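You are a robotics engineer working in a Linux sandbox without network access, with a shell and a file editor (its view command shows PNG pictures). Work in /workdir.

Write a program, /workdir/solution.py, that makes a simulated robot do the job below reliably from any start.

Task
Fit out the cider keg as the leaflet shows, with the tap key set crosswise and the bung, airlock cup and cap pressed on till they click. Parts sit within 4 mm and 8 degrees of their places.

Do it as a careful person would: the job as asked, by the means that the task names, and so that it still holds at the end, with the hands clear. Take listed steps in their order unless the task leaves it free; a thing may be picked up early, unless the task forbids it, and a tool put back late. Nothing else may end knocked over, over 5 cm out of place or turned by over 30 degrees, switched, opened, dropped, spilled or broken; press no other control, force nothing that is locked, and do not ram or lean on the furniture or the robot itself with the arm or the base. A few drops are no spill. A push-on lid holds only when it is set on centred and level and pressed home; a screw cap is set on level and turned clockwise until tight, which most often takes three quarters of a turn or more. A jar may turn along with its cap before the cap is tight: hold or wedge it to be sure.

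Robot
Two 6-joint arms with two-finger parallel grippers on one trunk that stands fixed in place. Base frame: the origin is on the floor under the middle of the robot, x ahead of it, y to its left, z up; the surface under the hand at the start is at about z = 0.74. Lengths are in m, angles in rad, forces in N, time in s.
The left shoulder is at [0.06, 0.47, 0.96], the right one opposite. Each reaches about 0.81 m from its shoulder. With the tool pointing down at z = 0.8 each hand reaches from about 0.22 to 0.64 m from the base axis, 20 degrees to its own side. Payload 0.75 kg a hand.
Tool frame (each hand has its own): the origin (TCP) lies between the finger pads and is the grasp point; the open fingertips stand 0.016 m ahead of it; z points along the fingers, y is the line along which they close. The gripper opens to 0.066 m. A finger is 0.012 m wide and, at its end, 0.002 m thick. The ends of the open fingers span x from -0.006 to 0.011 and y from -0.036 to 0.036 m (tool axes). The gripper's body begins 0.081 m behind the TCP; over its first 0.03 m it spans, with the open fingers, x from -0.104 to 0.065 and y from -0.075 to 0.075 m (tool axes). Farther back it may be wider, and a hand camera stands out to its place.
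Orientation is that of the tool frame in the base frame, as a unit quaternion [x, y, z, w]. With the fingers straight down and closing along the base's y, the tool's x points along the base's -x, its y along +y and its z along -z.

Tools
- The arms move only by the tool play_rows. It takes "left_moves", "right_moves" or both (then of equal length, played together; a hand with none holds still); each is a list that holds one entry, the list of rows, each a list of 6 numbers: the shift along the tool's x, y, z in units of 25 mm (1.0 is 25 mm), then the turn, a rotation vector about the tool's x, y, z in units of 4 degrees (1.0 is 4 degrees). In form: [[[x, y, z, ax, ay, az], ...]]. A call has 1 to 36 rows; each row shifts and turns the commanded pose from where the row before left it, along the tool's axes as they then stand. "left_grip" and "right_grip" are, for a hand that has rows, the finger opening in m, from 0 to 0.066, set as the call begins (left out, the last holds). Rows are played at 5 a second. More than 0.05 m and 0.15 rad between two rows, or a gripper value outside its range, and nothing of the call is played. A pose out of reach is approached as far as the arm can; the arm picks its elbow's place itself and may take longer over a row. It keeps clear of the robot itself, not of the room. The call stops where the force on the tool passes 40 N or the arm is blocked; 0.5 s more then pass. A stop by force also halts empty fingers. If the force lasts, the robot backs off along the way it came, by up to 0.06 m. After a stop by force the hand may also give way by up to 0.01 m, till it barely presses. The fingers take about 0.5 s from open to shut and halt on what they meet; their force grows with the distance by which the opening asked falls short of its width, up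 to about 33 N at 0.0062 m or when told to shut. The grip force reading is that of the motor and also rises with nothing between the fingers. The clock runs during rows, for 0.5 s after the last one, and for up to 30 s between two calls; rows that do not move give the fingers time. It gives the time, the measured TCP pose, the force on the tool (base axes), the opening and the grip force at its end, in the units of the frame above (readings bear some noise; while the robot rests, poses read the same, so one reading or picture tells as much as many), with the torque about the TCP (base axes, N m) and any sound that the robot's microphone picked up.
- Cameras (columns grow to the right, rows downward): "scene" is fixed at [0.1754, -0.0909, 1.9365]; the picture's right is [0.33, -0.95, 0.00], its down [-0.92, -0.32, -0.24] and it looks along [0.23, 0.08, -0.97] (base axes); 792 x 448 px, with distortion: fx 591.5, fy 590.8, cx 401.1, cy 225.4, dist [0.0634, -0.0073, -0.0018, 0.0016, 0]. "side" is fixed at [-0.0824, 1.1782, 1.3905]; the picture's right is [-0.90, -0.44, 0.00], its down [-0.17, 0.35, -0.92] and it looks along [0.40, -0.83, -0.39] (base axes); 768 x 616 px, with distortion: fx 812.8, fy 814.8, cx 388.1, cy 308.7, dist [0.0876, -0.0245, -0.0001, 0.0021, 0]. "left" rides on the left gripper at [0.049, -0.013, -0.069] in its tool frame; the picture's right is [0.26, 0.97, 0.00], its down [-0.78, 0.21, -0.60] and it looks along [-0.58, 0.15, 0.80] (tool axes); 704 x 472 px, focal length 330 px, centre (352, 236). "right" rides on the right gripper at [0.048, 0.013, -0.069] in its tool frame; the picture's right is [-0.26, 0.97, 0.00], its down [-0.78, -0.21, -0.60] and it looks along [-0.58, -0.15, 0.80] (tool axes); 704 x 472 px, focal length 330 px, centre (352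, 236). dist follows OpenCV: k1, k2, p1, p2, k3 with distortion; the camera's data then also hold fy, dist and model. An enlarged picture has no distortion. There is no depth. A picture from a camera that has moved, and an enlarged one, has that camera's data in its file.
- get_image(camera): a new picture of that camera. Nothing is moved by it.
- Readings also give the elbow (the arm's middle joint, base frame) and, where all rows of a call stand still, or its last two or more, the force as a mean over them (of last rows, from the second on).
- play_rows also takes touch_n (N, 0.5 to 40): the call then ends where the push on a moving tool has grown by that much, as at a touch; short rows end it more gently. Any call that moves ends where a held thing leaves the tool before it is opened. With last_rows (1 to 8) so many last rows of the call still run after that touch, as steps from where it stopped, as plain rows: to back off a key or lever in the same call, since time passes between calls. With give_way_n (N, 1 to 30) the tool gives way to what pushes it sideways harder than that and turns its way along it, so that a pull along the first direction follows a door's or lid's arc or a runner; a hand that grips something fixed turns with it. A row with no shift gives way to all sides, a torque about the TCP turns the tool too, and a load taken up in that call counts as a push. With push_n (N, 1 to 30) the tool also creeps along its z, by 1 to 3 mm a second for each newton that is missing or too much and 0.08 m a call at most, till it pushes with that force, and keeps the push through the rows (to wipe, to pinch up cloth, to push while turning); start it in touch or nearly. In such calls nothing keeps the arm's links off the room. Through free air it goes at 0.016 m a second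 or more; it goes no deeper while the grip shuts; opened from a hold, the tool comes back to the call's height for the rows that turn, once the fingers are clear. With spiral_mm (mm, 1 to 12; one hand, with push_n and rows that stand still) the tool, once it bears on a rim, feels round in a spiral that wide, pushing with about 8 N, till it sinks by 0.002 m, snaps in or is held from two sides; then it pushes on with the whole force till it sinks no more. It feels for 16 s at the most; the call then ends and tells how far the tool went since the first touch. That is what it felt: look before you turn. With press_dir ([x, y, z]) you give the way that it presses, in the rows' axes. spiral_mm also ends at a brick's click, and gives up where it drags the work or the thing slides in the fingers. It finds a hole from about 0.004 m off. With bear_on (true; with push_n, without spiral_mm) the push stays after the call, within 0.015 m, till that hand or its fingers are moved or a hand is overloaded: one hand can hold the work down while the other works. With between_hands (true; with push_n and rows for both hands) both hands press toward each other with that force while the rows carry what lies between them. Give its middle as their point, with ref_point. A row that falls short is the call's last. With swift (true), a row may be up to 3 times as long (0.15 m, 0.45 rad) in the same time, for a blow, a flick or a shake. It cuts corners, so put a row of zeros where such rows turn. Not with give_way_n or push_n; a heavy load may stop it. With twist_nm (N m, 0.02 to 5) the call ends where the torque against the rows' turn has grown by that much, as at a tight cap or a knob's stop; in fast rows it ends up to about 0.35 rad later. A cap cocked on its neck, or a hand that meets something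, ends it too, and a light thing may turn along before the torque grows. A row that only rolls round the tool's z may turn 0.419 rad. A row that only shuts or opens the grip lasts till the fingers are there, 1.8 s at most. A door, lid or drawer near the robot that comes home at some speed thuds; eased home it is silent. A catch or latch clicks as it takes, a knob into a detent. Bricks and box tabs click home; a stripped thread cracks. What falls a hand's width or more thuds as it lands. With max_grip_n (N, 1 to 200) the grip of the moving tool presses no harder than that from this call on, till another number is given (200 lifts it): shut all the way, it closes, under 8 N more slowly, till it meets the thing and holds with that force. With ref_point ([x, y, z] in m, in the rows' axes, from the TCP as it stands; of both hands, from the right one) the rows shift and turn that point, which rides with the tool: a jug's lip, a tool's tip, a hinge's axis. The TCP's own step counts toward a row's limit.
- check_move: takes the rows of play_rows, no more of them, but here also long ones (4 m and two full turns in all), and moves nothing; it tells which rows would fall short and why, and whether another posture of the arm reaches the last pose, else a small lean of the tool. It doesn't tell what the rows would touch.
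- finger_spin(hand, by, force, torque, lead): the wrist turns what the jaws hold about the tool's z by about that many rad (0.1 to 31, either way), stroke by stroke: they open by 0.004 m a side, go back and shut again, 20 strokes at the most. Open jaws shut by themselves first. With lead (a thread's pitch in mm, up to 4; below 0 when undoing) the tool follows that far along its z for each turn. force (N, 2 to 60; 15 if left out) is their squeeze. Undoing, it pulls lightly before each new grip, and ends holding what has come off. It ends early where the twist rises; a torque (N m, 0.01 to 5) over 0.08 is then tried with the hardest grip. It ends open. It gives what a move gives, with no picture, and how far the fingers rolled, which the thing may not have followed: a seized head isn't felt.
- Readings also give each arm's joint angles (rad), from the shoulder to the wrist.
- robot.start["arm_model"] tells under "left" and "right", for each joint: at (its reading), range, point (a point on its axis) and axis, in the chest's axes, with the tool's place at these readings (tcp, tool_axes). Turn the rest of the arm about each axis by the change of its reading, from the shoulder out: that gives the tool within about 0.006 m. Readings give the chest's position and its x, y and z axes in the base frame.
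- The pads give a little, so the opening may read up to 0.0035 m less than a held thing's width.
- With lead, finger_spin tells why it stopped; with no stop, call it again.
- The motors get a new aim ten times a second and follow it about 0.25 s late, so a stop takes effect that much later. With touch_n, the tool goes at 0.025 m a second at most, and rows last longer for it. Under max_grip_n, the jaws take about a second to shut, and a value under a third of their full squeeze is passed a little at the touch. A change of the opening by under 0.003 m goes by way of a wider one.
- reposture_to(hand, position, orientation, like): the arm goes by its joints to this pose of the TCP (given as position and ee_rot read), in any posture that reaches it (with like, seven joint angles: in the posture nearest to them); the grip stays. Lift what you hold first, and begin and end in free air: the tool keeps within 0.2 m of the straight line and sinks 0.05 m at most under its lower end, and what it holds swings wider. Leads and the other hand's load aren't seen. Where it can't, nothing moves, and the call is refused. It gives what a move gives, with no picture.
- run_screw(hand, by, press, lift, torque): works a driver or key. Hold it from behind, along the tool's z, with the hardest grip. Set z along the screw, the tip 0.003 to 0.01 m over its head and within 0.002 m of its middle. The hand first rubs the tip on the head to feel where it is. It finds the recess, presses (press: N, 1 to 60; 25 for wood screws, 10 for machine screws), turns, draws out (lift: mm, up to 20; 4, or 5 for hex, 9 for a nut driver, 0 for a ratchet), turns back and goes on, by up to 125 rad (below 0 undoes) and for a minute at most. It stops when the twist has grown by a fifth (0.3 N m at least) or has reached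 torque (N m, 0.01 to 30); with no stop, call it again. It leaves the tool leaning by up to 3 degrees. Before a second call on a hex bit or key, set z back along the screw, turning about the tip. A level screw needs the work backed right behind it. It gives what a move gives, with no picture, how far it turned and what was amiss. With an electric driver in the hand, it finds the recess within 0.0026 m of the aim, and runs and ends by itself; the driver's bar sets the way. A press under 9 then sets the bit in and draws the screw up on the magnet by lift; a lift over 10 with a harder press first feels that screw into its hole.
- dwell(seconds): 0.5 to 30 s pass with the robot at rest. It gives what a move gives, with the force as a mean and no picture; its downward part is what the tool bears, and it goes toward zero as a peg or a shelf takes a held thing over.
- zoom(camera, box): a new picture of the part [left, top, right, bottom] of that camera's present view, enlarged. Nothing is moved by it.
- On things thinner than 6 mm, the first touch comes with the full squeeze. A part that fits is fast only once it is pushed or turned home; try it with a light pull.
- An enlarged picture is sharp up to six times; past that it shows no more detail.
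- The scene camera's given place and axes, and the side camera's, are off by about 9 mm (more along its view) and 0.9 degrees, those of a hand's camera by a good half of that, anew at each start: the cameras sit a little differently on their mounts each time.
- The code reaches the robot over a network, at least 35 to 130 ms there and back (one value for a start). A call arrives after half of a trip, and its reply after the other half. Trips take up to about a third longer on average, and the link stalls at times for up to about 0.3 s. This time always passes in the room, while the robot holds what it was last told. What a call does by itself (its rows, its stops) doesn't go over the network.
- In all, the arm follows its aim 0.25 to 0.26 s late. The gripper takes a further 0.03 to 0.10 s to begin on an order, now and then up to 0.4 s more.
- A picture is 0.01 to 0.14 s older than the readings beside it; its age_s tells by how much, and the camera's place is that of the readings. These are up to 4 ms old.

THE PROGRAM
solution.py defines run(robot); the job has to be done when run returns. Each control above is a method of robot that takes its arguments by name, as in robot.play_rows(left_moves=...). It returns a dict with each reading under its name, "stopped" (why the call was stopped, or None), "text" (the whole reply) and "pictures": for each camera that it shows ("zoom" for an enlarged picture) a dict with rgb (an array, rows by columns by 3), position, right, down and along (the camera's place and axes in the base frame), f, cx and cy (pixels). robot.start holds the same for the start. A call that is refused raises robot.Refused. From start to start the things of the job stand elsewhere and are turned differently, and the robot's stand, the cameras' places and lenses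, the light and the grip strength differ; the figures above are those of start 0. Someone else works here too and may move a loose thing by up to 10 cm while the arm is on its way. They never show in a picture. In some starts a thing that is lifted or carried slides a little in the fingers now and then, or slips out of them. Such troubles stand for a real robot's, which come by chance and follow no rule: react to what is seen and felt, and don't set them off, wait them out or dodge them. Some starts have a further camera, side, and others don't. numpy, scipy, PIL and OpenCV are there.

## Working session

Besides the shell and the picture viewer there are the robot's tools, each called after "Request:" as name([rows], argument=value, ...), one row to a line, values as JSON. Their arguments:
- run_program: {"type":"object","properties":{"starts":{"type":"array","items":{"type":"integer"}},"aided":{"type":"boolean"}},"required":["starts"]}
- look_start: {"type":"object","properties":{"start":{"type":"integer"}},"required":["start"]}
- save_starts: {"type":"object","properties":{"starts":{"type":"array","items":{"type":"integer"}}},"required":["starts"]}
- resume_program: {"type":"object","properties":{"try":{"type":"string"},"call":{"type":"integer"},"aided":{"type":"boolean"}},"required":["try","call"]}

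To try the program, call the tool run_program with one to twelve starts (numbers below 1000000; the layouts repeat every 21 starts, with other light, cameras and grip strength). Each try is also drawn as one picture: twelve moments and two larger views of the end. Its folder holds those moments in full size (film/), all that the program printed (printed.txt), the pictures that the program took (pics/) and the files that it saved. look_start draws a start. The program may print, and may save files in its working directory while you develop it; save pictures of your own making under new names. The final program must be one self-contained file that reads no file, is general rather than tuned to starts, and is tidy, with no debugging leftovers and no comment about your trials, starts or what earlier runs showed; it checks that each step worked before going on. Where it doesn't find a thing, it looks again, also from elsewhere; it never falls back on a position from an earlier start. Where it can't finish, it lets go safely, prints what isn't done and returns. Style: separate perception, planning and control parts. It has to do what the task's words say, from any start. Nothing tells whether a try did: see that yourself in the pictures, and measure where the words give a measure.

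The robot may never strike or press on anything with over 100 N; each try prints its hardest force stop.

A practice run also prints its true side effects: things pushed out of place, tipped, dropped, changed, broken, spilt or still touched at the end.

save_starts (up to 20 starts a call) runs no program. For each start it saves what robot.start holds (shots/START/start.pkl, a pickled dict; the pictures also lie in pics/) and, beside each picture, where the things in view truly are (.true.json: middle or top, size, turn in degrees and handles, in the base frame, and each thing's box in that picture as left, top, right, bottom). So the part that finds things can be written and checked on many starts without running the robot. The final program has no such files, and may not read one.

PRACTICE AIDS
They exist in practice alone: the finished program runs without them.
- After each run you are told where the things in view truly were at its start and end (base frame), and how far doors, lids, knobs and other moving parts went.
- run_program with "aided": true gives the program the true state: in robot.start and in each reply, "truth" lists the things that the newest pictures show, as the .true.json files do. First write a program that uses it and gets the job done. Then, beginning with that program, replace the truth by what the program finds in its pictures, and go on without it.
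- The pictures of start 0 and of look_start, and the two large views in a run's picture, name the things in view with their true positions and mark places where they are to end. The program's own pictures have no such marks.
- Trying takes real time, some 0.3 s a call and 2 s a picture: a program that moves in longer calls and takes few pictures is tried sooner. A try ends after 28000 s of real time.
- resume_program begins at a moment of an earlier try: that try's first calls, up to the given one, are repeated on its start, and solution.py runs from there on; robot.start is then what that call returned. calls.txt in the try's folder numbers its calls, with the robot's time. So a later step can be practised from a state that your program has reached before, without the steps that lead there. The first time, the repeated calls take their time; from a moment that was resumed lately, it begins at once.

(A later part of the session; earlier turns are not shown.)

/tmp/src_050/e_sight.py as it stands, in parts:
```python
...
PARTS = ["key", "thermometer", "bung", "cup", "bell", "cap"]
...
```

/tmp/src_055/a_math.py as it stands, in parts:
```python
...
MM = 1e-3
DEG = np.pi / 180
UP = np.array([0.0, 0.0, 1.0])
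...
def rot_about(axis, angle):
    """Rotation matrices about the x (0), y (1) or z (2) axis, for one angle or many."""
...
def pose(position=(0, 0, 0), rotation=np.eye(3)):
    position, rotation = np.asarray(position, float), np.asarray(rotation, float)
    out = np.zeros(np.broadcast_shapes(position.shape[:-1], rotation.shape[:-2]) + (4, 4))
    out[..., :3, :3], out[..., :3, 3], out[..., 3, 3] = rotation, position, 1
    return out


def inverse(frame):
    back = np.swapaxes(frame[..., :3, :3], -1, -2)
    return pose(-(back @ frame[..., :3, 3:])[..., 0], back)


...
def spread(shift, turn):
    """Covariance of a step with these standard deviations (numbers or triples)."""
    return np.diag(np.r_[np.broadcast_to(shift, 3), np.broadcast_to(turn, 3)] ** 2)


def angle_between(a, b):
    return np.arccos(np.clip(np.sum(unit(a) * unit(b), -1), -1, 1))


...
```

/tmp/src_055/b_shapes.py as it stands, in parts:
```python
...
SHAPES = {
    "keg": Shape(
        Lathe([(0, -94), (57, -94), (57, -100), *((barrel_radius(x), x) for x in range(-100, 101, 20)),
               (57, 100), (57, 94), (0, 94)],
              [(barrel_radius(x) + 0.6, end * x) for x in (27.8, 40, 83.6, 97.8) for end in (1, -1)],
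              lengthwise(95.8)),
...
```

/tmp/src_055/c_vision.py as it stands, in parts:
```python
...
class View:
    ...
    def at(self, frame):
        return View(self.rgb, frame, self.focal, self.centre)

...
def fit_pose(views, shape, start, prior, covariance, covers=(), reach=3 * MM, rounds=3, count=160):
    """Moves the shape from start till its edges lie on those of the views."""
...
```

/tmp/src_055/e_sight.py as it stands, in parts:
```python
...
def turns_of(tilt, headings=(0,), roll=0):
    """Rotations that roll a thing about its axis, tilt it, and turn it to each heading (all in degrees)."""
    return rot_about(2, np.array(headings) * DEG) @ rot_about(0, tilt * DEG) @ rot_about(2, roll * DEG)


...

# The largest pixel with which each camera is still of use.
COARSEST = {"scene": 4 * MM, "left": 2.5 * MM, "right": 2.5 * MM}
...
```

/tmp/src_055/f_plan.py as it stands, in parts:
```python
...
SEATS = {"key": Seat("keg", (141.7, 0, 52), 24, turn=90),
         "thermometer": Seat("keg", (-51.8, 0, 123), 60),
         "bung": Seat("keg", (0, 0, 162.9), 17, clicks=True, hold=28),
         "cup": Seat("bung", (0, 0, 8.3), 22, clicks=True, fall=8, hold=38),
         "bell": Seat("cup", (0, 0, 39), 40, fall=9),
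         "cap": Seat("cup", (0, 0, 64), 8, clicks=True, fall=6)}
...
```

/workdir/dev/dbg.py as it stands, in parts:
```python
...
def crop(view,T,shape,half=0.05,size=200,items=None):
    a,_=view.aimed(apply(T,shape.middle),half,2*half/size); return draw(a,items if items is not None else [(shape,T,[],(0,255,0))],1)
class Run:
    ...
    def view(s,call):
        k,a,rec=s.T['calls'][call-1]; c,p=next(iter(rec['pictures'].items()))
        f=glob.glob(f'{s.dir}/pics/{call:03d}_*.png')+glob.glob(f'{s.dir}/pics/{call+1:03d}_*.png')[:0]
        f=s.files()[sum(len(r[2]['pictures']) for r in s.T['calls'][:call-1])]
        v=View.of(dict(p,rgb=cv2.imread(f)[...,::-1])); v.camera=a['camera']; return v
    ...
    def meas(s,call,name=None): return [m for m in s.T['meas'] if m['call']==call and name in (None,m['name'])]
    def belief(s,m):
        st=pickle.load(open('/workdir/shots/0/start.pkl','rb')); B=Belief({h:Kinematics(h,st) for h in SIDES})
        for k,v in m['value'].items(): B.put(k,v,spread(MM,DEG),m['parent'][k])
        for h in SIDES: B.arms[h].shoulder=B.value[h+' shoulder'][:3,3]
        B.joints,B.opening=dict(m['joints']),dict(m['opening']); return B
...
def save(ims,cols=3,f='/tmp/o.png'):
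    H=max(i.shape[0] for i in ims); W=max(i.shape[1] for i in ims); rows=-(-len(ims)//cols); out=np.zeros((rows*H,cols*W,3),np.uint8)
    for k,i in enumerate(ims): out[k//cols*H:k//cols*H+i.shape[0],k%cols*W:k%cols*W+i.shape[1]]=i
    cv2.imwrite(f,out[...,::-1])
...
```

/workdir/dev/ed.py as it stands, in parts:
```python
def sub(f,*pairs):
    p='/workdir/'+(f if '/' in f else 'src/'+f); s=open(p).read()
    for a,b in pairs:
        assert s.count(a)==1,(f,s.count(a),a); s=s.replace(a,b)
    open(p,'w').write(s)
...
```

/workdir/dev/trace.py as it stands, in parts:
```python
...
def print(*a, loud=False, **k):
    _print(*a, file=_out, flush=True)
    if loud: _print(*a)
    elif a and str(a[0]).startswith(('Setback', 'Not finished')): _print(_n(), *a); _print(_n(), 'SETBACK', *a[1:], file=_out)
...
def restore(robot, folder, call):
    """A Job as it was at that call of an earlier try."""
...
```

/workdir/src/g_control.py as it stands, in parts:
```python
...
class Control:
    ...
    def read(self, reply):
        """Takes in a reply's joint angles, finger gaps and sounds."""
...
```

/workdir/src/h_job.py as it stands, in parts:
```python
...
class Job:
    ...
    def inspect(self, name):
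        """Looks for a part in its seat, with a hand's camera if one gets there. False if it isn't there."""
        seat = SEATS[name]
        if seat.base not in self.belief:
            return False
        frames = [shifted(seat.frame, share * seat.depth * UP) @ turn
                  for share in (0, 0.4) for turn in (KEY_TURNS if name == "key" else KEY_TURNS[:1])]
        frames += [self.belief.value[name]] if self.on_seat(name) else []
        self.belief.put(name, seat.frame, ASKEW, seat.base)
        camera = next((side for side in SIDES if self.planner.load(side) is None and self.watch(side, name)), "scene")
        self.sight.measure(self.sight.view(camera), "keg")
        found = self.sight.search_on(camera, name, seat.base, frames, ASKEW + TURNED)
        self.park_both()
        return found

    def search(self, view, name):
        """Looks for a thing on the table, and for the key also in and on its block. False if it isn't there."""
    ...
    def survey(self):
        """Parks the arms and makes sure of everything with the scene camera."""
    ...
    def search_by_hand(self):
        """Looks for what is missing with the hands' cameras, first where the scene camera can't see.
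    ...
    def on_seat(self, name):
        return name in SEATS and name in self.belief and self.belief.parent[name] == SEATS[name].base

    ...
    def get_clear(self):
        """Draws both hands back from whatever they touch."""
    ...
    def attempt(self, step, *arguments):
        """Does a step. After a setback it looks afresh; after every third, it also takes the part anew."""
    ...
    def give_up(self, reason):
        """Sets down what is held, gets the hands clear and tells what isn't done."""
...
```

View /tmp/o.png

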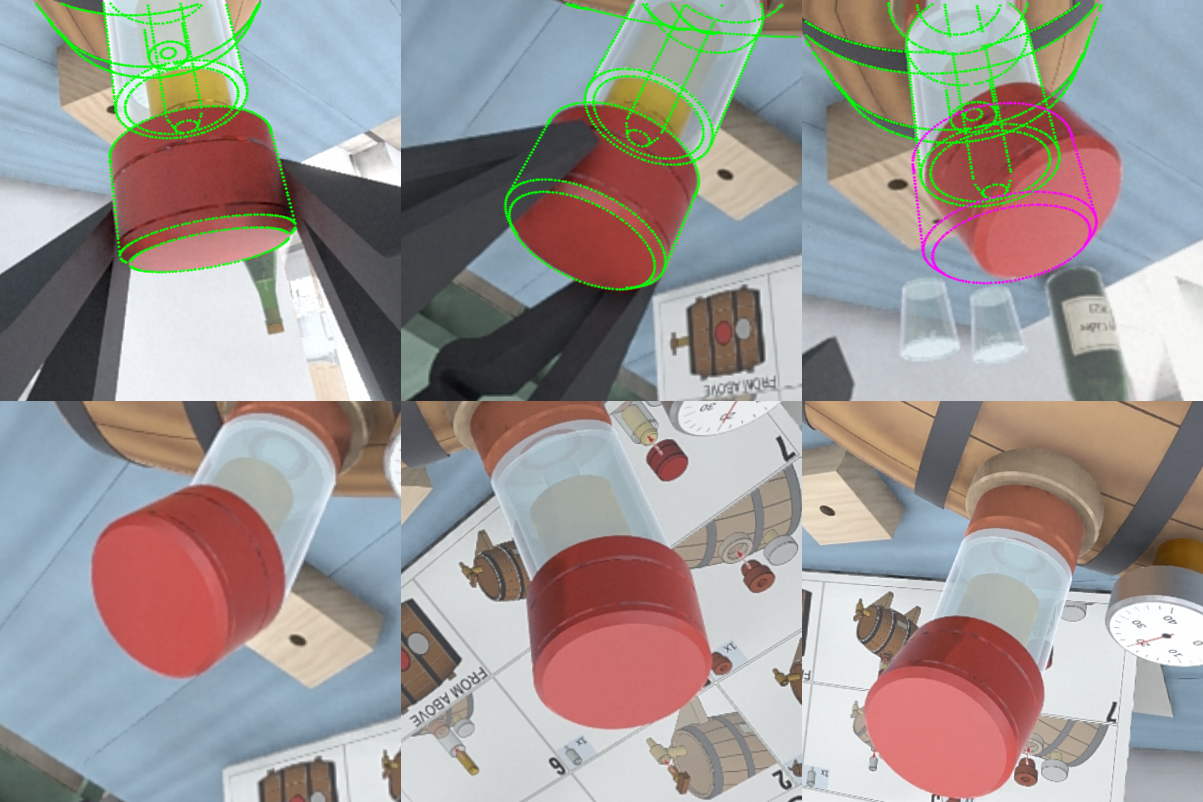

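```bash
cd /workdir; sed -n 1,180p src/b_shapes.py
```

```text
def barrel_radius(x):
    return 75.8 - 13.8 * (x / 100) ** 2


def socket(radius, bore, bottom, top, x):
    """An upright tube with a chamfered mouth, x along the keg."""
    profile = [(0, bottom), (radius, bottom), (radius, top), (bore + 1.5, top), (bore, top - 1.5),
               (bore, bottom + 2), (0, bottom + 2)]
    return Lathe(profile, [(radius, bottom), (radius, top), (bore, top - 1.5)], pose([x * MM, 0, 0]))


def lengthwise(height):
    return pose(height * MM * UP, rot_about(1, np.pi / 2))


def hole_rim(radius, height, x=0):
    return Lathe([(0, height - 1), (radius, height - 1), (radius, height), (0, height)], [(radius, height)],
                 pose([x * MM, 0, 0]))


# The parts, in the order in which the leaflet has them fitted.
PARTS = ["key", "thermometer", "bung", "cup", "bell", "cap"]

# The keg's origin is on the table under the bunghole, with x toward the tap. A part's origin
# is at its lower end as fitted, with z upward.
SHAPES = {
    "keg": Shape(
        Lathe([(0, -94), (57, -94), (57, -100), *((barrel_radius(x), x) for x in range(-100, 101, 20)),
               (57, 100), (57, 94), (0, 94)],
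              [(barrel_radius(x) + 0.6, end * x) for x in (27.8, 40, 83.6, 97.8) for end in (1, -1)],
              lengthwise(95.8)),
        Lathe([(0, 160), (21.9, 160), (21.9, 179.1), (13.2, 179.1), (13.2, 165), (0, 165)],
              [(21.9, 179.1), (13.2, 179.1)]),
        socket(8.8, 3.35, 160, 183, -51.8),
        socket(12, 7.3, 50.2, 77, 141.7),
        Lathe([(0, 29), (5.5, 29), (7, 51), (0, 51)], frame=pose([141.7 * MM, 0, 0])),
        Lathe([(0, 94), (8.2, 94), (8.2, 132), (0, 132)], frame=lengthwise(62.9)),
        *(Hull([(end * x, side * y, z) for x in (55.5, 72) for y, z in ((76.4, 0), (76.4, 15), (50, 50))
                for side in (1, -1)]) for end in (1, -1))),
    "tall block": Shape(box((-65, 65), (-40, 40), (0, 72), drawn=True)),
    "low block": Shape(box((-35, 35), (-35, 35), (0, 28), drawn=True), hole_rim(5.3, 28)),
    "key": Shape(
        Lathe([(0, 0), (4.3, 0), (7, 4.7), (7, 25.2), (10.4, 25.2), (10.4, 29.2), (4.3, 34), (0, 34)],
              [(4.3, 0), (10.4, 25.2), (10.4, 29.2)]),
        box((-22, 22), (-6, 6), (34, 46), drawn=True, rounding=2.2)),
    "thermometer": Shape(Lathe([(0, 0), (1.2, 0), (3, 6), (3, 60), (20, 64), (20, 75), (19, 76), (0, 76)],
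                               [(1.2, 0), (20, 64), (20, 75), (19, 76)])),
    "bung": Shape(Lathe([(5.2, 0), (11.2, 0), (13, 5), (13, 17), (18, 17), (18, 29.2), (17.2, 30), (6.7, 30),
                         (5.2, 28.5)], [(11.2, 0), (18, 17), (18, 29.2), (5.2, 28.5)])),
    "cup": Shape(Lathe([(0, 0), (3.4, 0), (4.9, 3), (4.9, 23), (18, 26), (18, 72), (15.5, 72), (15.5, 29), (4.9, 29),
                        (4.9, 75), (3.1, 79), (0, 79)], [(3.4, 0), (18, 26), (18, 72), (15.5, 72), (3.1, 79)]),
                 clear=True),
    "bell": Shape(Lathe([(0, 0), (11, 0), (11, 43), (9, 45), (0, 45)], [(11, 0), (9, 0), (11.2, 43), (9, 45)])),
    "cap": Shape(Lathe([(0, 0), (21, 0), (21, 25), (19, 27), (0, 27)], [(21, 0), (18.3, 0), (21, 25), (19, 27)])),
    "leaflet": Shape(Hull([(x, y, z) for y, z in ((0, 0), (151, 265), (193, 0)) for x in (-210, 210)],
                          [(0, 1), (0, 2), (1, 3), (2, 3)])),
}
STAND = Shape(box((-300, 170), (-650, 650), (700, 820)),
              *(box((-25, 145), (y - 85, y + 85), (740, 930), rounding=60) for y in (470, -470)))

# In the tool frame: the middle of the pads' grip, and the end of the shut fingers.
PAD = np.array([3.4, 0, 8]) * MM
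FINGERTIP = np.array([7, 0, 16.3]) * MM
WIDEST = 66 * MM


@functools.lru_cache(64)
def finger_ends(opening):
    """The tapered ends of both fingers in the tool frame, for an opening in mm."""
    corners = [(8.2, -0.1, 16.3), (-1.4, -0.1, 16.3), (17.1, 4.1, -26.7), (-16.7, 4.1, -26.7),
               (8.2, 2.7, 16.3), (-1.4, 2.7, 16.3), (17.1, 20.8, -26.7), (-16.7, 20.8, -26.7)]
    return Shape(*(Hull([(x, end * (opening / 2 + y), z) for x, y, z in corners], [(0, 1), (1, 3), (4, 6)])
                   for end in (1, -1)))


@functools.lru_cache(64)
def hand_shape(opening):
    """The whole hand in the tool frame, as a thing to see past and to keep clear of."""
    root = [(18, -26), (22, -38), (30, -44), (34, -52), (31, -60), (24, -81), (-24, -81), (-28, -55), (-17, -26)]
    roots = [Hull([(x, end * (opening / 2 + y), z) for x, z in root for y in (3, 22 if z > -30 else 31)])
             for end in (1, -1)]
    return Shape(*finger_ends(opening).solids, *roots, box((-35, 35), (-75, 75), (-105, -81)),
                 box((-35, 35), (-35, 35), (-220, -105)), box((-112, -35), (-24, 24), (-140, -92)),
                 box((30, 65), (-25, 25), (-100, -72)))


def beads(start, end):
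    """Balls (x, y, z, radius) that fill the tapered rod between two balls given in mm."""
    start, end = np.array(start, float), np.array(end, float)
    length, share, out = np.linalg.norm(end[:3] - start[:3]), 0.0, []
    while share < 1:
        out.append(start + share * (end - start))
        share += max(out[-1][3], 2.5) / max(length, 1e-6)
    return np.array(out + [end]) * MM


@functools.lru_cache(64)
def hand_balls(opening):
    """The hand as balls in the tool frame, for sweeping it through the room."""
    finger = np.vstack([beads((0, 1.4, 15, 1.4), (-8.5, 12.5, -27, 8.5)),
                        beads((6.8, 1.4, 15, 1.4), (9, 12.5, -27, 8.5)),
                        beads((-10, 14, -38, 11), (-14, 17, -62, 16)),
                        beads((12, 14, -38, 11), (19, 17, -55, 16))]) + [0, opening * MM / 2, 0, 0]
    return np.vstack([finger, finger * [1, -1, 1, 1],
                      beads((18, -60, -95, 19), (18, 60, -95, 19)), beads((-18, -60, -95, 19), (-18, 60, -95, 19)),
                      beads((0, 0, -120, 38), (0, 0, -200, 40)), beads((-45, 0, -110, 18), (-88, 0, -116, 31)),
                      beads((52, -10, -75, 18), (52, 10, -75, 18))])


# ======================================================================================
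# Geometry: the arms
# ======================================================================================

UPPER_ARM, FOREARM, HAND = 0.30594, 0.3, 0.1997
ELBOW_BEND = np.arctan2(0.06, 0.3)
MOVING_JOINTS = [0, 1, 3, 4, 5, 6]
LINK = Shape(box((-42, 42), (-42, 42), (-30, 330), rounding=25))
FINGERS_DOWN = np.diag([-1.0, 1.0, -1.0])


def leaning(heading, lean):
    """The tool's axes with the fingers leaning from straight down toward a heading."""
    return rot_about(2, heading) @ rot_about(1, -np.asarray(lean)) @ FINGERS_DOWN


class Kinematics:
    """One arm's geometry. Joint angles come in sets of six, one set or many."""

    def __init__(self, side, start):
        model = start["arm_model"][side]
        self.shoulder = np.array(start["chest position"]) + model["point"][1]
        self.limits = np.array(model["range"])[MOVING_JOINTS]
        self.mirror = -SIDES[side]

    def chain(self, joints):
        """The elbow, the wrist, the tool's pose and the six joint axes."""
        q = np.moveaxis(np.asarray(joints, float), -1, 0)
        waist = rot_about(2, self.mirror * q[0])
        elbow = self.shoulder + (waist @ rot_about(1, q[1] + ELBOW_BEND))[..., 2] * UPPER_ARM
        forearm = waist @ rot_about(1, q[1] + q[2]) @ rot_about(2, self.mirror * q[3])
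        wrist = elbow + forearm[..., 2] * FOREARM
        tool = forearm @ rot_about(1, q[4]) @ rot_about(2, self.mirror * q[5])
        axes = [self.mirror * waist[..., 2], waist[..., 1], waist[..., 1],
                self.mirror * forearm[..., 2], forearm[..., 1], self.mirror * tool[..., 2]]
        return elbow, wrist, pose(wrist + tool[..., 2] * HAND, tool), axes

    def tool(self, joints):
        return self.chain(joints)[2]

    def body(self, joints, opening):
        """The hand, the forearm and the upper arm as (shape, pose)."""
        elbow, wrist, tool, _ = self.chain(joints)
        return [(hand_shape(round(opening / MM)), tool), (LINK, pose(elbow, rot_between(UP, wrist - elbow))),
                (LINK, pose(self.shoulder, rot_between(UP, elbow - self.shoulder)))]

    def jacobian(self, joints):
        elbow, wrist, tool, axes = self.chain(joints)
        pivots = np.array([self.shoulder, self.shoulder, elbow, wrist, wrist, wrist])
        return np.c_[np.cross(axes, tool[:3, 3] - pivots), axes].T

    def joints(self, tool):
        """The joint angles for a tool pose; not a number where it is out of reach."""
        wrist = tool[..., :3, 3] - tool[..., :3, 2] * HAND - self.shoulder
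        heading, span = np.arctan2(wrist[..., 1], wrist[..., 0]), np.linalg.norm(wrist, axis=-1)
        with np.errstate(invalid="ignore"):
            lift = np.arccos(wrist[..., 2] / span) - np.arccos(
                (UPPER_ARM ** 2 + span ** 2 - FOREARM ** 2) / (2 * UPPER_ARM * span))
            bend = np.arccos((span ** 2 - UPPER_ARM ** 2 - FOREARM ** 2) / (2 * UPPER_ARM * FOREARM))
        rest = np.swapaxes(rot_about(2, heading) @ rot_about(1, lift + bend), -1, -2) @ tool[..., :3, :3]
        return np.stack([self.mirror * heading, lift - ELBOW_BEND, bend + ELBOW_BEND,
                         self.mirror * np.arctan2(rest[..., 1, 2], rest[..., 0, 2]),
                         np.arccos(np.clip(rest[..., 2, 2], -1, 1)),
                         self.mirror * np.arctan2(rest[..., 2, 1], -rest[..., 2, 0])], -1)

    def ease(self, joints):
        """How far the posture is from a limit, a straight elbow or a straight wrist (rad)."""
        low = np.maximum(self.limits[:, 0], [-9, -9, ELBOW_BEND + 0.25, -9, 0.2, -9])
        return np.nan_to_num(np.minimum(joints - low, self.limits[:, 1] - joints).min(-1), nan=-1.0)
```

```bash
cd /workdir; grep -n "SEATS = " -B22 -A14 src/f_plan.py | cut -c1-130; grep -n "def tapping" -A32 src/f_plan.py;  grep -n "def parting" -A22 src/f_plan.py; grep -n "COCKED\|HOVER" src/*.py
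```

```text
1-
2-
3-# ======================================================================================
4-# Planning: grips, hand-overs, viewpoints and paths
5-# ======================================================================================
6-
7-class Seat:
8-    """Where a part belongs: on which thing, at which pose, and how far it slides in.
9-
10-    fall: how far above its place it is let go. A part that clicks and falls is then pressed
11-    with the fingertips, because a hand that grips it would pry the parts below it loose.
12-    hold: the height at which it can be gripped in its seat, under the parts on top of it.
13-    """
14-
15-    def __init__(self, base, position, depth, turn=0, clicks=False, fall=0, hold=None):
16-        self.base, self.depth, self.clicks, self.fall, self.hold = base, depth * MM, clicks, fall * MM, hold
17-        self.frame = pose(np.array(position) * MM, rot_about(2, turn * DEG))
18-
19-
20:SEATS = {"key": Seat("keg", (141.7, 0, 52), 24, turn=90),
21-         "thermometer": Seat("keg", (-51.8, 0, 123), 60),
22-         "bung": Seat("keg", (0, 0, 162.9), 17, clicks=True, hold=28),
23-         "cup": Seat("bung", (0, 0, 8.3), 22, clicks=True, fall=8, hold=38),
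24-         "bell": Seat("cup", (0, 0, 39), 40, fall=9),
25-         "cap": Seat("cup", (0, 0, 64), 8, clicks=True, fall=6)}
26-
27-
28-class Grip:
29-    """A way to hold a part: the tool's pose in the part's frame, and the width it closes on.
30-
31-    pitch is the angle from the part's downward axis to the fingers; above zero the hand's
32-    camera faces the part's lower end. With a roll, the fingers close along the part's axis.
33-    """
34-
268:    def tapping(self, name):
269-        """The hand and pose that put the shut fingertips just over a part; over its high side if it is cocked."""
270-        top, uphill = (SHAPES[name].high[2] + HOVER) * UP, self.belief[name][2, :3] * [1, 1, 0]
271-        aside = 13 * MM * unit(uphill) if np.linalg.norm(uphill) > np.sin(LEVEL) else np.zeros(3)
272-        turns = leaning(0, np.arange(10, 75, 10) * DEG)
273-        return self.nearest(name, pose(top - turns @ FINGERTIP, turns), 0, aside)
274-
275-    def holding(self, name):
276-        """The hand and pose that grip a part in its seat."""
277-        grips = grips_at((0, 0, SEATS[name].hold), 36, range(30, 85, 10))
278-        choice = self.nearest(name, [grip.frame for grip in grips], grips[0].width)
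279-        choice.grip = grips[0]
280-        return choice
281-
282-    def setting_down(self, side, name, width):
283-        """A free spot on the table for the part in a hand. The choice's frame is the tool's pose in the room."""
284-        held, obstacles, best = inverse(self.belief.value[name]), self.obstacles(name), Choice(np.inf)
285-        draw = self.random.uniform
286-        for tilts in (STEADY_TILTS[name], range(0, 181, 20)):
287-            for tilt in self.random.choice(tilts, 80) if best.side is None else ():
288-                turn = turns_of(tilt, draw(0, 360))
289-                part = shifted(resting(name, turn, draw((0.28, -0.42), (0.55, 0.42))), 0.6 * HOVER * UP)
290-                if gap(apply(part, outline(name))[None], 0, obstacles[1:])[0] > 50 * MM:
291-                    choice = self.best_spin(side, name, part, shifted(part, LIFT * UP), held, width, obstacles)
292-                    choice.frame = part @ choice.frame
293-                    best = min(best, choice, key=lambda option: option.cost)
294-        return best
295-
296-    def parting(self, side, name, grip):
297-        """The finger opening for letting a part go and drawing back."""
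298-        tool = self.belief[side]
299-        return self.rate(side, tool[None], grip.width, self.obstacles(name))[1][0] or grip.opening(ROOMS[1])
300-
296:    def parting(self, side, name, grip):
297-        """The finger opening for letting a part go and drawing back."""
298-        tool = self.belief[side]
299-        return self.rate(side, tool[None], grip.width, self.obstacles(name))[1][0] or grip.opening(ROOMS[1])
300-
301-    def prospects(self, name, hand_overs):
302-        """For each hand and grip, the cost of fitting the part with at most so many hand-overs."""
303-        own = np.array([grip.cost for grip in GRIPS[name]])
304-        costs = {side: own + [self.fitting(side, name, grip.frame, grip.width).cost if grip.fits else np.inf
305-                              for grip in GRIPS[name]] for side in SIDES}
306-        for _ in range(hand_overs):
307-            costs = {side: np.minimum(costs[side], own + (hand_over_costs(name) + costs[other(side)]).min(1))
308-                     for side in SIDES}
309-        return costs
310-
311-    def picking(self, name):
312-        """The hand and grip to take a part with, so that it can be fitted afterwards."""
313-        part, obstacles, best = self.belief[name], self.obstacles(name), Choice(np.inf)
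314-        over = shifted(part, (LIFT + (SEATS[name].depth if self.belief.parent[name] else 0)) * UP)
315-        for hand_overs in (0, 3):
316-            options = [(cost + extra, side, grip, backed(grip.frame, short))
317-                       for side, costs in self.prospects(name, hand_overs).items()
318-                       for grip, cost in zip(GRIPS[name], costs) for short, extra in ((0, 0), (SHALLOW, SHALLOW_COST))]
src/f_plan.py:83:STAND_OFF, LIFT, HOVER = 55 * MM, 45 * MM, 5 * MM
src/f_plan.py:89:LEVEL, COCKED = 6 * DEG, 18 * DEG
src/f_plan.py:151:        point = np.array([x, end * (np.sqrt(barrel_radius(x) ** 2 - 20 ** 2) + HOVER / MM), 116]) * MM
src/f_plan.py:270:        top, uphill = (SHAPES[name].high[2] + HOVER) * UP, self.belief[name][2, :3] * [1, 1, 0]
src/f_plan.py:289:                part = shifted(resting(name, turn, draw((0.28, -0.42), (0.55, 0.42))), 0.6 * HOVER * UP)
src/f_plan.py:369:                goal, move = keg @ nudged(np.eye(4), twist * length), nudged(np.eye(4), twist * (length + 1.5 * HOVER))
src/h_job.py:352:        aside, tilt = (4.5 * MM, COCKED) if name == "cap" and name not in self.jammed else (3 * MM, LEVEL)
src/h_job.py:448:                self.control.tap(side, apply(belief[name] @ choice.frame, FINGERTIP)[2] - HOVER + 0.8 * MM, force)
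```

```bash
cd /workdir; python - <<'EOF'
import re,glob,numpy as np
print('run | last move short, F | heard | after release')
for f in sorted(glob.glob('/workdir/runs/04[6-9]*/log.txt')+glob.glob('/workdir/runs/05[0126]*/log.txt')):
    t=open(f).read()
    m=re.search(r'ENTER \w+ cap\n(.*?)(?=\n#)',t,re.S)
    if not m: continue
    L=m[1].split('\n'); 
    g=[i for i,l in enumerate(L) if ' grip ' in l]
    if not g: continue
    mv=[l for l in L[:g[0]] if ' move ' in l]
    last=re.search(r'short\[(.*?)\]\[(.*?)\] F\[(.*?)\]',mv[-1])
    heard=' '.join(l.split('heard:')[1] for l in L if 'heard' in l)
    seat=[l.split('seat:')[1].split('sd')[0] for l in L if 'in seat' in l]
    sd=re.findall(r'cap in seat:.*sd (.*)\n#\d+ t=\d+ ENTER',t)
    print(f[14:26],len(mv),'[%s] F[%s]'%(last[1],last[3]),heard,seat[:1],sd[:1])
EOF
```

```text
run | last move short, F | heard | after release
046_start38/ 3 [-0.2 -0.6 2.2] F[10.6 8.2 1.9]  [' [-0.0 0.4 1.2] tilt [-0.1 -0.1] '] ['[0.4 0.4 0.4]']
046_start39/ 5 [-0.2 0.2 2.1] F[0.7 0.4 3.2]  [' [-0.2 0.1 1.0] tilt [0.1 -0.2] '] ['[0.4 0.4 0.3]']
046_start43/ 5 [-0.5 0.3 -0.4] F[1.2 3.1 3.8]  [' [0.3 -0.2 1.3] tilt [-0.2 0.2] '] ['[0.3 0.3 0.3]']
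046_start60/ 5 [0.4 0.6 0.2] F[2.3 3.0 4.0]  [' [-0.1 -0.1 1.2] tilt [-0.2 -0.0] '] ['[0.3 0.3 0.3]']
046_start64/ 4 [0.1 0.1 0.9] F[8.8 12.7 3.6]  [' [0.2 0.1 1.2] tilt [-0.0 0.2] '] ['[0.3 0.3 0.3]']
048_start85/ 3 [-0.2 -0.1 -0.3] F[2.2 4.8 -1.1]  [' [0.5 -0.0 1.0] tilt [-0.1 0.1] '] []
048_start86/ 3 [-0.8 0.9 -0.8] F[1.2 1.1 5.4]  [' [-0.1 0.2 1.2] tilt [-0.2 0.1] '] ['[0.3 0.3 0.3]']
048_start87/ 2 [-0.8 -0.7 0.9] F[3.3 4.1 2.8]  [' [0.0 0.1 1.2] tilt [-0.2 -0.3] '] ['[0.3 0.3 0.3]']
048_start88/ 2 [0.4 -0.5 -0.7] F[-0.6 -0.8 3.7]  [' [-0.1 -0.3 1.2] tilt [-0.1 0.1] '] ['[0.3 0.4 0.3]']
048_start89/ 4 [0.7 -0.7 -2.3] F[1.1 -0.7 3.5]  [' [0.1 -0.0 1.4] tilt [-0.3 -0.3] '] ['[0.3 0.3 0.3]']
048_start90/ 2 [-0.3 0.6 1.2] F[0.9 2.6 4.6]  [' [0.0 -0.1 1.2] tilt [-0.2 0.2] '] ['[0.3 0.3 0.3]']
048_start91/ 5 [-0.0 0.7 1.6] F[-0.6 -0.3 0.0]  [' [0.2 0.2 1.3] tilt [-0.3 -0.1] '] ['[0.3 0.3 0.3]']
048_start98/ 4 [0.2 0.7 -1.4] F[-2.5 -6.3 -1.7]  [' [0.1 0.3 1.4] tilt [-0.1 -0.2] '] ['[0.3 0.4 0.3]']
049_start10/ 3 [0.2 0.0 1.9] F[3.7 1.6 4.3]  [' [0.3 -0.2 1.2] tilt [-0.2 0.2] '] ['[0.4 0.3 0.3]']
049_start11/ 4 [0.6 -1.1 -0.7] F[-4.2 -4.2 -0.2]  [' [0.3 0.2 1.4] tilt [-0.0 -0.1] '] ['[0.3 0.4 0.3]']
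049_start12/ 2 [-1.3 0.4 -0.4] F[1.5 2.0 4.9]  [' [-0.1 -0.2 1.1] tilt [-0.0 0.4] '] ['[0.3 0.4 0.3]']
049_start13/ 2 [-0.8 -1.1 -1.1] F[13.7 11.0 4.9]  [' [-0.0 -0.3 1.1] tilt [-0.1 -0.0] '] ['[0.4 0.4 0.3]']
049_start3/l 2 [0.3 -1.1 -0.3] F[1.2 1.2 4.4]  [' [0.0 -0.2 1.5] tilt [0.4 -0.4] '] ['[0.3 0.3 0.3]']
049_start4/l 4 [0.4 -1.1 -1.3] F[7.1 12.0 4.7]  [' [-0.1 0.2 1.2] tilt [0.1 0.1] '] ['[0.3 0.3 0.3]']
049_start5/l 5 [-0.1 0.8 -1.6] F[-0.6 -1.3 3.9]  [' [0.0 0.3 1.3] tilt [-0.1 -0.4] '] ['[0.3 0.3 0.3]']
049_start6/l 2 [0.6 0.2 0.3] F[0.7 1.7 4.3]  [' [-0.1 0.0 1.2] tilt [0.3 0.1] '] ['[0.3 0.3 0.3]']
049_start7/l 3 [0.2 -0.1 -0.9] F[2.3 4.7 2.8]  [' [0.2 -0.1 1.6] tilt [-0.2 0.1] '] ['[0.3 0.3 0.3]']
049_start8/l 6 [-0.3 0.1 -3.0] F[3.9 3.7 3.8]  [' [-0.1 -0.1 1.0] tilt [-0.0 0.1] '] ['[0.3 0.3 0.3]']
049_start9/l 4 [-0.3 0.5 -3.0] F[-8.9 2.4 2.7]  [' [-0.2 0.0 1.9] tilt [0.2 -0.4] '] ['[0.3 0.4 0.3]']
050_start100 5 [0.8 -0.3 -1.6] F[12.1 12.8 3.2]  [' [0.2 0.2 1.3] tilt [0.1 -0.2] '] ['[0.3 0.4 0.3]']
050_start101 4 [-1.2 1.1 -1.0] F[7.0 6.0 0.8]  [' [-0.1 0.5 1.3] tilt [0.2 -0.1] '] ['[0.4 0.4 0.4]']
050_start102 3 [-0.4 -0.6 0.8] F[-1.0 0.0 2.3]  [' [-0.1 0.4 1.0] tilt [0.1 -0.3] '] ['[0.3 0.3 0.3]']
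050_start103 3 [0.6 -0.4 -1.8] F[8.8 9.8 1.6]  [' [0.2 -0.2 1.4] tilt [-0.1 -0.3] '] ['[0.3 0.4 0.3]']
050_start104 2 [0.2 -0.4 -0.4] F[-3.1 -4.2 3.5]  [' [-0.0 0.0 1.2] tilt [-0.1 -0.3] '] ['[0.4 0.3 0.3]']
050_start105 5 [-0.7 0.1 -1.0] F[11.5 16.6 1.9]  [' [-0.2 0.4 0.4] tilt [0.1 -0.1] '] ['[0.4 0.4 0.4]']
050_start106 4 [0.2 -1.3 -2.3] F[5.0 8.8 3.0]  [' [0.4 -0.3 1.4] tilt [-0.1 0.1] '] ['[0.3 0.4 0.3]']
050_start107 2 [0.0 -1.4 -0.7] F[1.2 0.7 3.7]  [' [0.2 -0.1 1.3] tilt [0.1 -0.2] '] ['[0.4 0.3 0.3]']
050_start108 4 [-0.1 0.5 -2.4] F[-0.5 0.4 3.4]  [' [0.1 0.2 1.1] tilt [-0.1 -0.3] '] ['[0.3 0.3 0.3]']
050_start109 4 [-0.3 0.6 0.4] F[2.9 2.6 3.2]  [' [-0.1 -0.2 1.0] tilt [-0.2 0.1] '] ['[0.3 0.3 0.3]']
050_start110 2 [-0.6 -0.2 -1.0] F[0.1 0.1 3.6]  [' [0.2 0.2 1.2] tilt [-0.3 -0.2] '] ['[0.3 0.3 0.3]']
050_start111 2 [-0.8 0.2 -0.6] F[-0.1 1.6 4.3]  [' [0.1 -0.0 1.4] tilt [-0.1 0.1] '] ['[0.3 0.3 0.3]']
051_start112 2 [-0.9 -0.2 0.6] F[0.5 -0.6 3.2]  [' [0.2 0.1 1.3] tilt [-0.2 -0.1] '] ['[0.3 0.3 0.3]']
051_start113 2 [-0.8 0.8 -1.0] F[4.5 4.6 4.1]  [' [0.1 -0.3 1.4] tilt [-0.0 0.1] '] ['[0.4 0.4 0.3]']
051_start114 4 [0.4 -0.2 -3.4] F[-5.1 0.3 2.0]  [' [0.2 -0.0 1.8] tilt [0.2 -0.7] '] ['[0.3 0.4 0.3]']
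051_start115 7 [0.7 0.5 -0.9] F[14.0 9.2 4.0]  [' [0.2 -0.0 1.3] tilt [-0.2 0.2] '] ['[0.4 0.3 0.3]']
051_start116 3 [-0.2 0.3 -1.9] F[12.9 15.3 3.4]  [' [0.1 0.2 1.0] tilt [0.1 -0.2] '] ['[0.3 0.3 0.3]']
051_start117 3 [-0.2 -0.2 -1.9] F[10.8 9.2 0.1]  [' [-0.0 0.2 1.3] tilt [0.1 0.1] '] ['[0.4 0.3 0.3]']
051_start118 2 [-0.0 -0.9 -1.5] F[3.8 2.4 5.2]  [' [0.1 -0.3 1.3] tilt [-0.2 0.1] '] ['[0.4 0.4 0.4]']
051_start119 2 [0.5 0.1 -2.3] F[12.0 20.6 2.9]  [' [0.1 0.3 1.8] tilt [-0.1 -0.0] '] ['[0.3 0.3 0.3]']
051_start123 2 [-0.8 -0.4 1.1] F[4.2 5.0 3.1]  [' [0.1 0.3 1.2] tilt [0.3 -0.2] '] ['[0.4 0.4 0.4]']
051_start140 4 [-1.1 0.8 -2.4] F[1.4 0.1 -1.9]  [' [0.2 0.5 1.5] tilt [-0.2 0.2] '] ['[0.4 0.4 0.4]']
052_start121 3 [-0.1 -0.1 -0.3] F[12.9 11.0 2.6]  [' [0.1 0.2 1.3] tilt [0.0 -0.2] '] ['[0.3 0.4 0.3]']
052_start122 2 [-0.5 0.6 -0.5] F[-0.9 -1.2 2.8]  [' [-0.2 0.5 1.3] tilt [0.1 -0.0] '] ['[0.4 0.4 0.4]']
052_start124 4 [-1.6 -0.1 -1.4] F[9.6 13.0 5.6]  [' [-0.0 0.1 1.0] tilt [-0.2 -0.3] '] ['[0.3 0.4 0.3]']
052_start125 2 [0.2 -0.5 -1.5] F[0.8 1.2 4.9]  [' [-0.1 0.4 1.5] tilt [0.3 -0.2] '] ['[0.3 0.4 0.3]']
052_start126 3 [-0.5 -0.2 -1.7] F[12.2 16.0 2.0]  [' [-0.1 0.3 1.1] tilt [0.1 0.0] '] ['[0.4 0.4 0.4]']
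052_start138 2 [-0.2 0.1 0.5] F[7.7 5.1 4.0]  [' [0.1 0.1 1.4] tilt [0.1 -0.1] '] ['[0.3 0.4 0.3]']
052_start141 2 [-0.0 -0.5 -0.4] F[0.9 1.1 3.3]  [' [0.1 -0.3 1.3] tilt [0.1 -0.0] '] ['[0.4 0.4 0.4]']
052_start144 7 [0.5 -0.3 -1.2] F[0.3 1.4 -2.2]  [' [0.1 0.3 1.0] tilt [0.1 -0.2] '] ['[0.3 0.4 0.3]']
052_start148 3 [0.4 -0.8 -1.8] F[2.8 4.2 5.3]  pop [' [0.0 -0.0 1.3] tilt [0.1 -0.1] '] ['[0.3 0.4 0.3]']
052_start165 3 [-2.3 0.7 -3.5] F[-0.7 -0.6 1.8]  [' [-0.1 0.0 1.2] tilt [0.1 -0.2] '] ['[0.3 0.3 0.3]']
052_start169 4 [1.0 -1.0 -1.7] F[9.4 15.9 2.1]  [' [0.2 -0.3 1.2] tilt [-0.0 -0.2] '] ['[0.3 0.4 0.3]']
052_start190 6 [-0.4 -0.4 -0.5] F[2.4 4.2 3.5]  [' [1.9 -0.0 3.1] tilt [-10.6 6.7] '] ['[0.3 0.3 0.3]']
056_start210 6 [0.2 0.8 -1.5] F[8.3 11.5 2.6]  [' [-0.1 0.1 1.1] tilt [0.1 -0.1] '] ['[0.4 0.4 0.4]']
056_start211 3 [0.7 -1.1 -2.2] F[2.5 4.9 8.2]  pop [] ['[0.3 0.4 0.3]']
056_start212 5 [-0.6 1.0 -0.6] F[1.7 1.6 5.4]  [' [0.1 -0.0 1.4] tilt [-0.2 0.3] '] ['[0.3 0.3 0.3]']
056_start213 3 [0.3 -0.7 2.0] F[2.9 4.0 3.7]  [' [0.3 -0.0 1.1] tilt [-0.0 -0.4] '] ['[0.3 0.3 0.3]']
056_start214 2 [-0.6 0.8 3.5] F[5.0 9.3 3.1]  [' [0.1 0.2 0.9] tilt [-0.2 0.0] '] ['[0.3 0.4 0.4]']
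056_start215 4 [0.6 -0.7 -0.5] F[-0.2 0.1 3.7]  [' [0.1 0.1 1.2] tilt [-0.2 -0.2] '] ['[0.3 0.3 0.3]']
056_start216 2 [-0.8 -0.3 0.6] F[0.9 1.6 3.5]  [' [0.1 -0.1 1.5] tilt [-0.0 -0.1] '] ['[0.3 0.3 0.3]']
056_start217 2 [0.3 -0.7 -0.6] F[1.1 0.9 3.4]  [' [0.2 -0.1 1.2] tilt [-0.2 -0.2] '] ['[0.3 0.3 0.3]']
056_start218 6 [-0.7 -1.3 -0.5] F[4.0 2.8 6.8]  pop [' [0.1 0.1 1.2] tilt [0.2 -0.2] '] ['[0.4 0.4 0.4]']
056_start219 3 [0.4 0.2 -0.3] F[2.6 -1.0 2.8]  [' [0.2 -0.1 1.7] tilt [0.0 -0.3] '] ['[0.3 0.4 0.3]']
056_start220 4 [0.2 0.9 0.5] F[-0.9 0.0 -1.6]  pop [' [0.3 -0.2 1.3] tilt [0.1 0.1] '] ['[0.4 0.3 0.3]']
056_start221 3 [-0.1 0.3 -2.9] F[7.5 7.7 2.6]  [' [0.3 0.3 1.3] tilt [0.1 -0.0] '] ['[0.4 0.4 0.3]']
```

```bash
cd /workdir; sed -n '/^def scan/,/^def /p;/^def fit_pose/,/^def /p' src/c_vision.py; cat > /tmp/v.py <<'EOF'
exec(open('/workdir/dev/dbg.py').read())
R=Run('056_start211')
vs=[]
for c in (463,464,480,491):
    m=R.meas(c)[-1]; v=R.view(c).at(m['cam']); vs.append(v)
m=R.meas(464,'cap')[0]; B=R.belief(m); seat=B['cup']@SEATS['cap'].frame
best=None
for h in range(0,360,30):
  for t in (12,24,36):
    Rm=rot_about(2,h*DEG)@rot_about(1,-t*DEG); piv=rot_about(2,h*DEG)@np.array([17,0,8])*MM
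    T=seat@pose(piv-Rm@np.array([19.5,0,0])*MM,Rm)
    f=fit_pose(vs[:2],SHAPES['cap'],T,T,spread(3*MM,8*DEG),[],4*MM,6)
    if best is None or f.score>best[0].score: best=f,h,t,T
f,h,t,T=best; f=fit_pose(vs,SHAPES['cap'],f.frame,f.frame,spread(3*MM,8*DEG),[],2*MM,6)
o=inverse(seat)@f.frame; print(f.score,h,t,o[:3,3]/MM,o[:3,2],angle_between(o[:3,2],UP)/DEG,(inverse(seat)@T)[:3,3]/MM, 'world',(f.frame[:3,3]-seat[:3,3])/MM,f.frame[:3,2])
save([crop(v,f.frame,SHAPES['cap'],0.05,400) for v in vs],4)
EOF
python /tmp/v.py
```

```text
def fit_pose(views, shape, start, prior, covariance, covers=(), reach=3 * MM, rounds=3, count=160):
    """Moves the shape from start till its edges lie on those of the views."""
    frame, stiffness = start, np.linalg.inv(covariance)
    for turn in range(rounds):
        width = reach * 0.45 ** turn
        matches = [EdgeMatch(view, shape, frame, covers, 1.5 * width, count) for view in views]
        matches = [match for match in matches if len(match.points) > 3]
        if not matches:
            return Fit(start, covariance, 0.0, 0)
        for share in (0.6, 0.5, 0.4, 0.3, 0.25, 0.2, 0.2):
            normal, pull = stiffness.copy(), stiffness @ step_between(frame, prior)
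            for match in matches:
                blur = max(share * width / match.pixel, 0.7)
                gaps, weights, jacobian = match.residuals(frame, blur)
                weighted = jacobian.T * weights / (blur ** 2 + 0.5) / max(1.0, len(gaps) / 40)
                normal += weighted @ jacobian
                pull += weighted @ gaps
            frame = nudged(frame, np.linalg.solve(normal, pull))
    support = np.concatenate([match.support(frame, max(1.0, 0.3 * MM / match.pixel)) for match in matches])
    return Fit(frame, np.linalg.inv(normal), support.mean(), len(support))


def edge_maps(rgb, directions=8):
def scan(view, shape, frames, reach, cell, covers=(), keep=3):
    """Slides the shape, in each of the poses, across the view by up to reach.

    Returns the best places as (score, pose); each pose is swung about the camera.
    """
    middle = apply(frames[0], shape.middle)
    distance = np.linalg.norm(middle - view.eye)
    aimed, valid = view.aimed(middle, reach + min(1.25 * shape.radius, 0.9 * distance) + 2 * cell, cell)
    maps, steps = [m * valid for m in edge_maps(aimed.rgb)], int(reach / cell)
    found = []
    for frame in frames:
        points, tangents = visible_edges(view, shape, frame, covers, max(2 * cell, shape.radius / 16))
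        if len(points) < 8:
            continue
        pixels, normals = edge_normals(aimed, frame, points, tangents)
        kinds = np.round(np.arctan2(normals[:, 1], normals[:, 0]) * len(maps) / np.pi).astype(int) % len(maps)
        score = slide_template(maps, pixels, kinds, steps)
        peaks = np.argwhere(score >= cv2.dilate(score, np.ones((7, 7))))
        for y, x in peaks[np.argsort(-score[tuple(peaks.T)])[:keep]]:
            swing = rot_between(middle - view.eye, aimed.rays(aimed.centre + (x - steps, y - steps)))
            found.append((score[y, x], pose(view.eye, swing) @ shifted(frame, -view.eye)))
    return sorted(found, key=lambda item: -item[0])[:keep]


def silhouettes(view, shape, frame, reach, keep=5):
0.6913309247329346 300 12 [-1.    1.88  4.01] [-0.19  0.39  0.9 ] 25.975154632657 [-1.04  1.8   3.95] world [-2.06  0.57  4.  ] [-0.42  0.13  0.9 ]
```

```bash
cd /workdir; cat dev/x9.py; cat /tmp/from.py; cat dev/build.sh; ls shots | tr '\n' ' '; grep -n "^4[4-6][0-9]" runs/056_start211/calls.txt | cut -c1-100 | head -30
```

```text
# practice only: go on from a setback of an earlier try
def _x(robot):
    J = restore(robot, *_FROM)
    J.get_clear(); J.survey(); J.search_by_hand()
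    try: J.attempt(J.fit_all, PARTS)
    except Exception as e: J.give_up(e)
_run = _x
_FROM = ('052_start190', 693)
#!/bin/bash
# build.sh [final]
cd /workdir
if [ "$1" = final ]; then cat src/*.py > solution.py; else cat src/*.py dev/trace.py $@ > solution.py; fi
python -m py_compile solution.py && wc -l solution.py
0 1 10 11 12 13 14 15 16 17 18 19 190 2 20 21 22 23 24 25 26 27 28 29 3 30 31 32 33 34 35 36 37 38 39 4 40 42 44 45 46 48 49 5 50 51 52 53 54 55 56 57 58 59 6 60 61 62 7 8 9 440:440 575.7 s play_rows
441:441 575.7 s zoom
442:442 577.1 s play_rows
443:443 578.3 s play_rows
444:444 579.8 s play_rows
445:445 581.7 s play_rows
446:446 581.8 s get_image
447:447 587.9 s play_rows
448:448 587.9 s get_image
449:449 588.1 s zoom
450:450 590.0 s play_rows
451:451 590.0 s get_image
452:452 592.0 s play_rows
453:453 592.1 s get_image
454:454 593.4 s play_rows
455:455 598.0 s play_rows
456:456 598.1 s get_image
457:457 598.3 s zoom
458:458 599.8 s play_rows
459:459 601.0 s play_rows
460:460 602.4 s play_rows
461:461 603.7 s play_rows
462:462 605.9 s play_rows
463:463 606.0 s get_image
464:464 606.2 s zoom
465:465 606.4 s zoom
466:466 606.6 s get_image
467:467 607.7 s play_rows
468:468 608.5 s play_rows
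469:469 612.8 s play_rows
```

Request:
save_starts(starts=[211,213])

```text
shots/211: start.pkl, pics/000_scene.true.json, pics/000_right.true.json, pics/000_left.true.json, pics/000_side.true.json
shots/213: start.pkl, pics/000_scene.true.json, pics/000_right.true.json, pics/000_left.true.json, pics/000_side.true.json
```

```bash
cd /workdir; cat > /tmp/e3.py <<'EOF'
exec(open('/workdir/dev/ed.py').read())
sub('e_sight.py',
("""# The largest pixel with""","""# The ways the cap can hang cocked on the cup's rim, in the frame of its seat.
COCKINGS = [pose(rotation=turns_of(0, heading)) @ pose(np.array([0, -2, 4]) * MM, turns_of(tilt, 0))
            for tilt in (12, 25) for heading in range(0, 360, 30)]

# The largest pixel with"""))
sub('h_job.py',
("""        frames += [self.belief.value[name]] if self.on_seat(name) else []
""","""        frames += [seat.frame @ cocking for cocking in COCKINGS if name == "cap"]
        frames += [self.belief.value[name]] if self.on_seat(name) else []
"""))
sub('f_plan.py',("6 * DEG, 18 * DEG","6 * DEG, 32 * DEG"))
EOF
python /tmp/e3.py; cat > dev/x10.py <<'EOF'


# practice only: go on from the cocked cap of an earlier try
def _x(robot):
    J = restore(robot, *_FROM)
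    J.doubted.add('cap')
    J.get_clear(); J.survey(); J.search_by_hand()
    try: J.attempt(J.fit_all, PARTS)
    except Exception as e: J.give_up(e)
_run = _x
_FROM = ('056_start211', 466)
EOF
dev/build.sh dev/x10.py; python - <<'EOF'
exec(open('/workdir/dev/dbg.py').read())
print(COCKINGS[12].shape, COCKINGS[12][:3,3]/MM, COCKINGS[12][:3,2], COCKINGS[13][:3,3]/MM, COCKINGS[13][:3,2])
EOF
```

```text
2592 solution.py
(4, 4) [ 0. -2.  4.] [ 0.   -0.42  0.91] [ 1.   -1.73  4.  ] [ 0.21 -0.37  0.91]
```

Request:
resume_program(try="056_start211", call=466)

```text
start 211: the program ran to its end; ended at 862 s after 165 calls; force stops 0; side effects: none; picture: runs/058_start211/film.png
truly, at the start (base frame, m): oak keg middle [0.389, 0.052, 0.831], turned -133.0 degrees; tap key middle [0.619, 0.217, 0.811], turned -115.0 degrees; dial thermometer middle [0.656, 0.155, 0.778], turned 153.0 degrees; airlock bell middle [0.573, -0.348, 0.763], turned 146.0 degrees; bored bung middle [0.393, 0.358, 0.755], turned 50.0 degrees; airlock cup middle [0.626, 0.025, 0.779], turned -132.0 degrees; airlock cap middle [0.457, -0.339, 0.753], turned -56.0 degrees; low fitting block middle [0.54, -0.2, 0.754], turned -90.0 degrees
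truly, at the end (base frame, m): oak keg middle [0.389, 0.052, 0.831], turned -133.0 degrees; tap key middle [0.311, -0.031, 0.815], turned -42.0 degrees; dial thermometer middle [0.443, 0.111, 0.901], turned -158.0 degrees; airlock bell middle [0.405, 0.074, 0.973], turned -110.0 degrees; bored bung middle [0.408, 0.072, 0.918], turned -108.0 degrees; airlock cup middle [0.408, 0.072, 0.951], turned -86.0 degrees; airlock cap middle [0.407, 0.072, 0.99], turned -140.0 degrees
#58 Setback: the cap doesn't click
real 179 s cpu 19 s calls 165 pics 64
```

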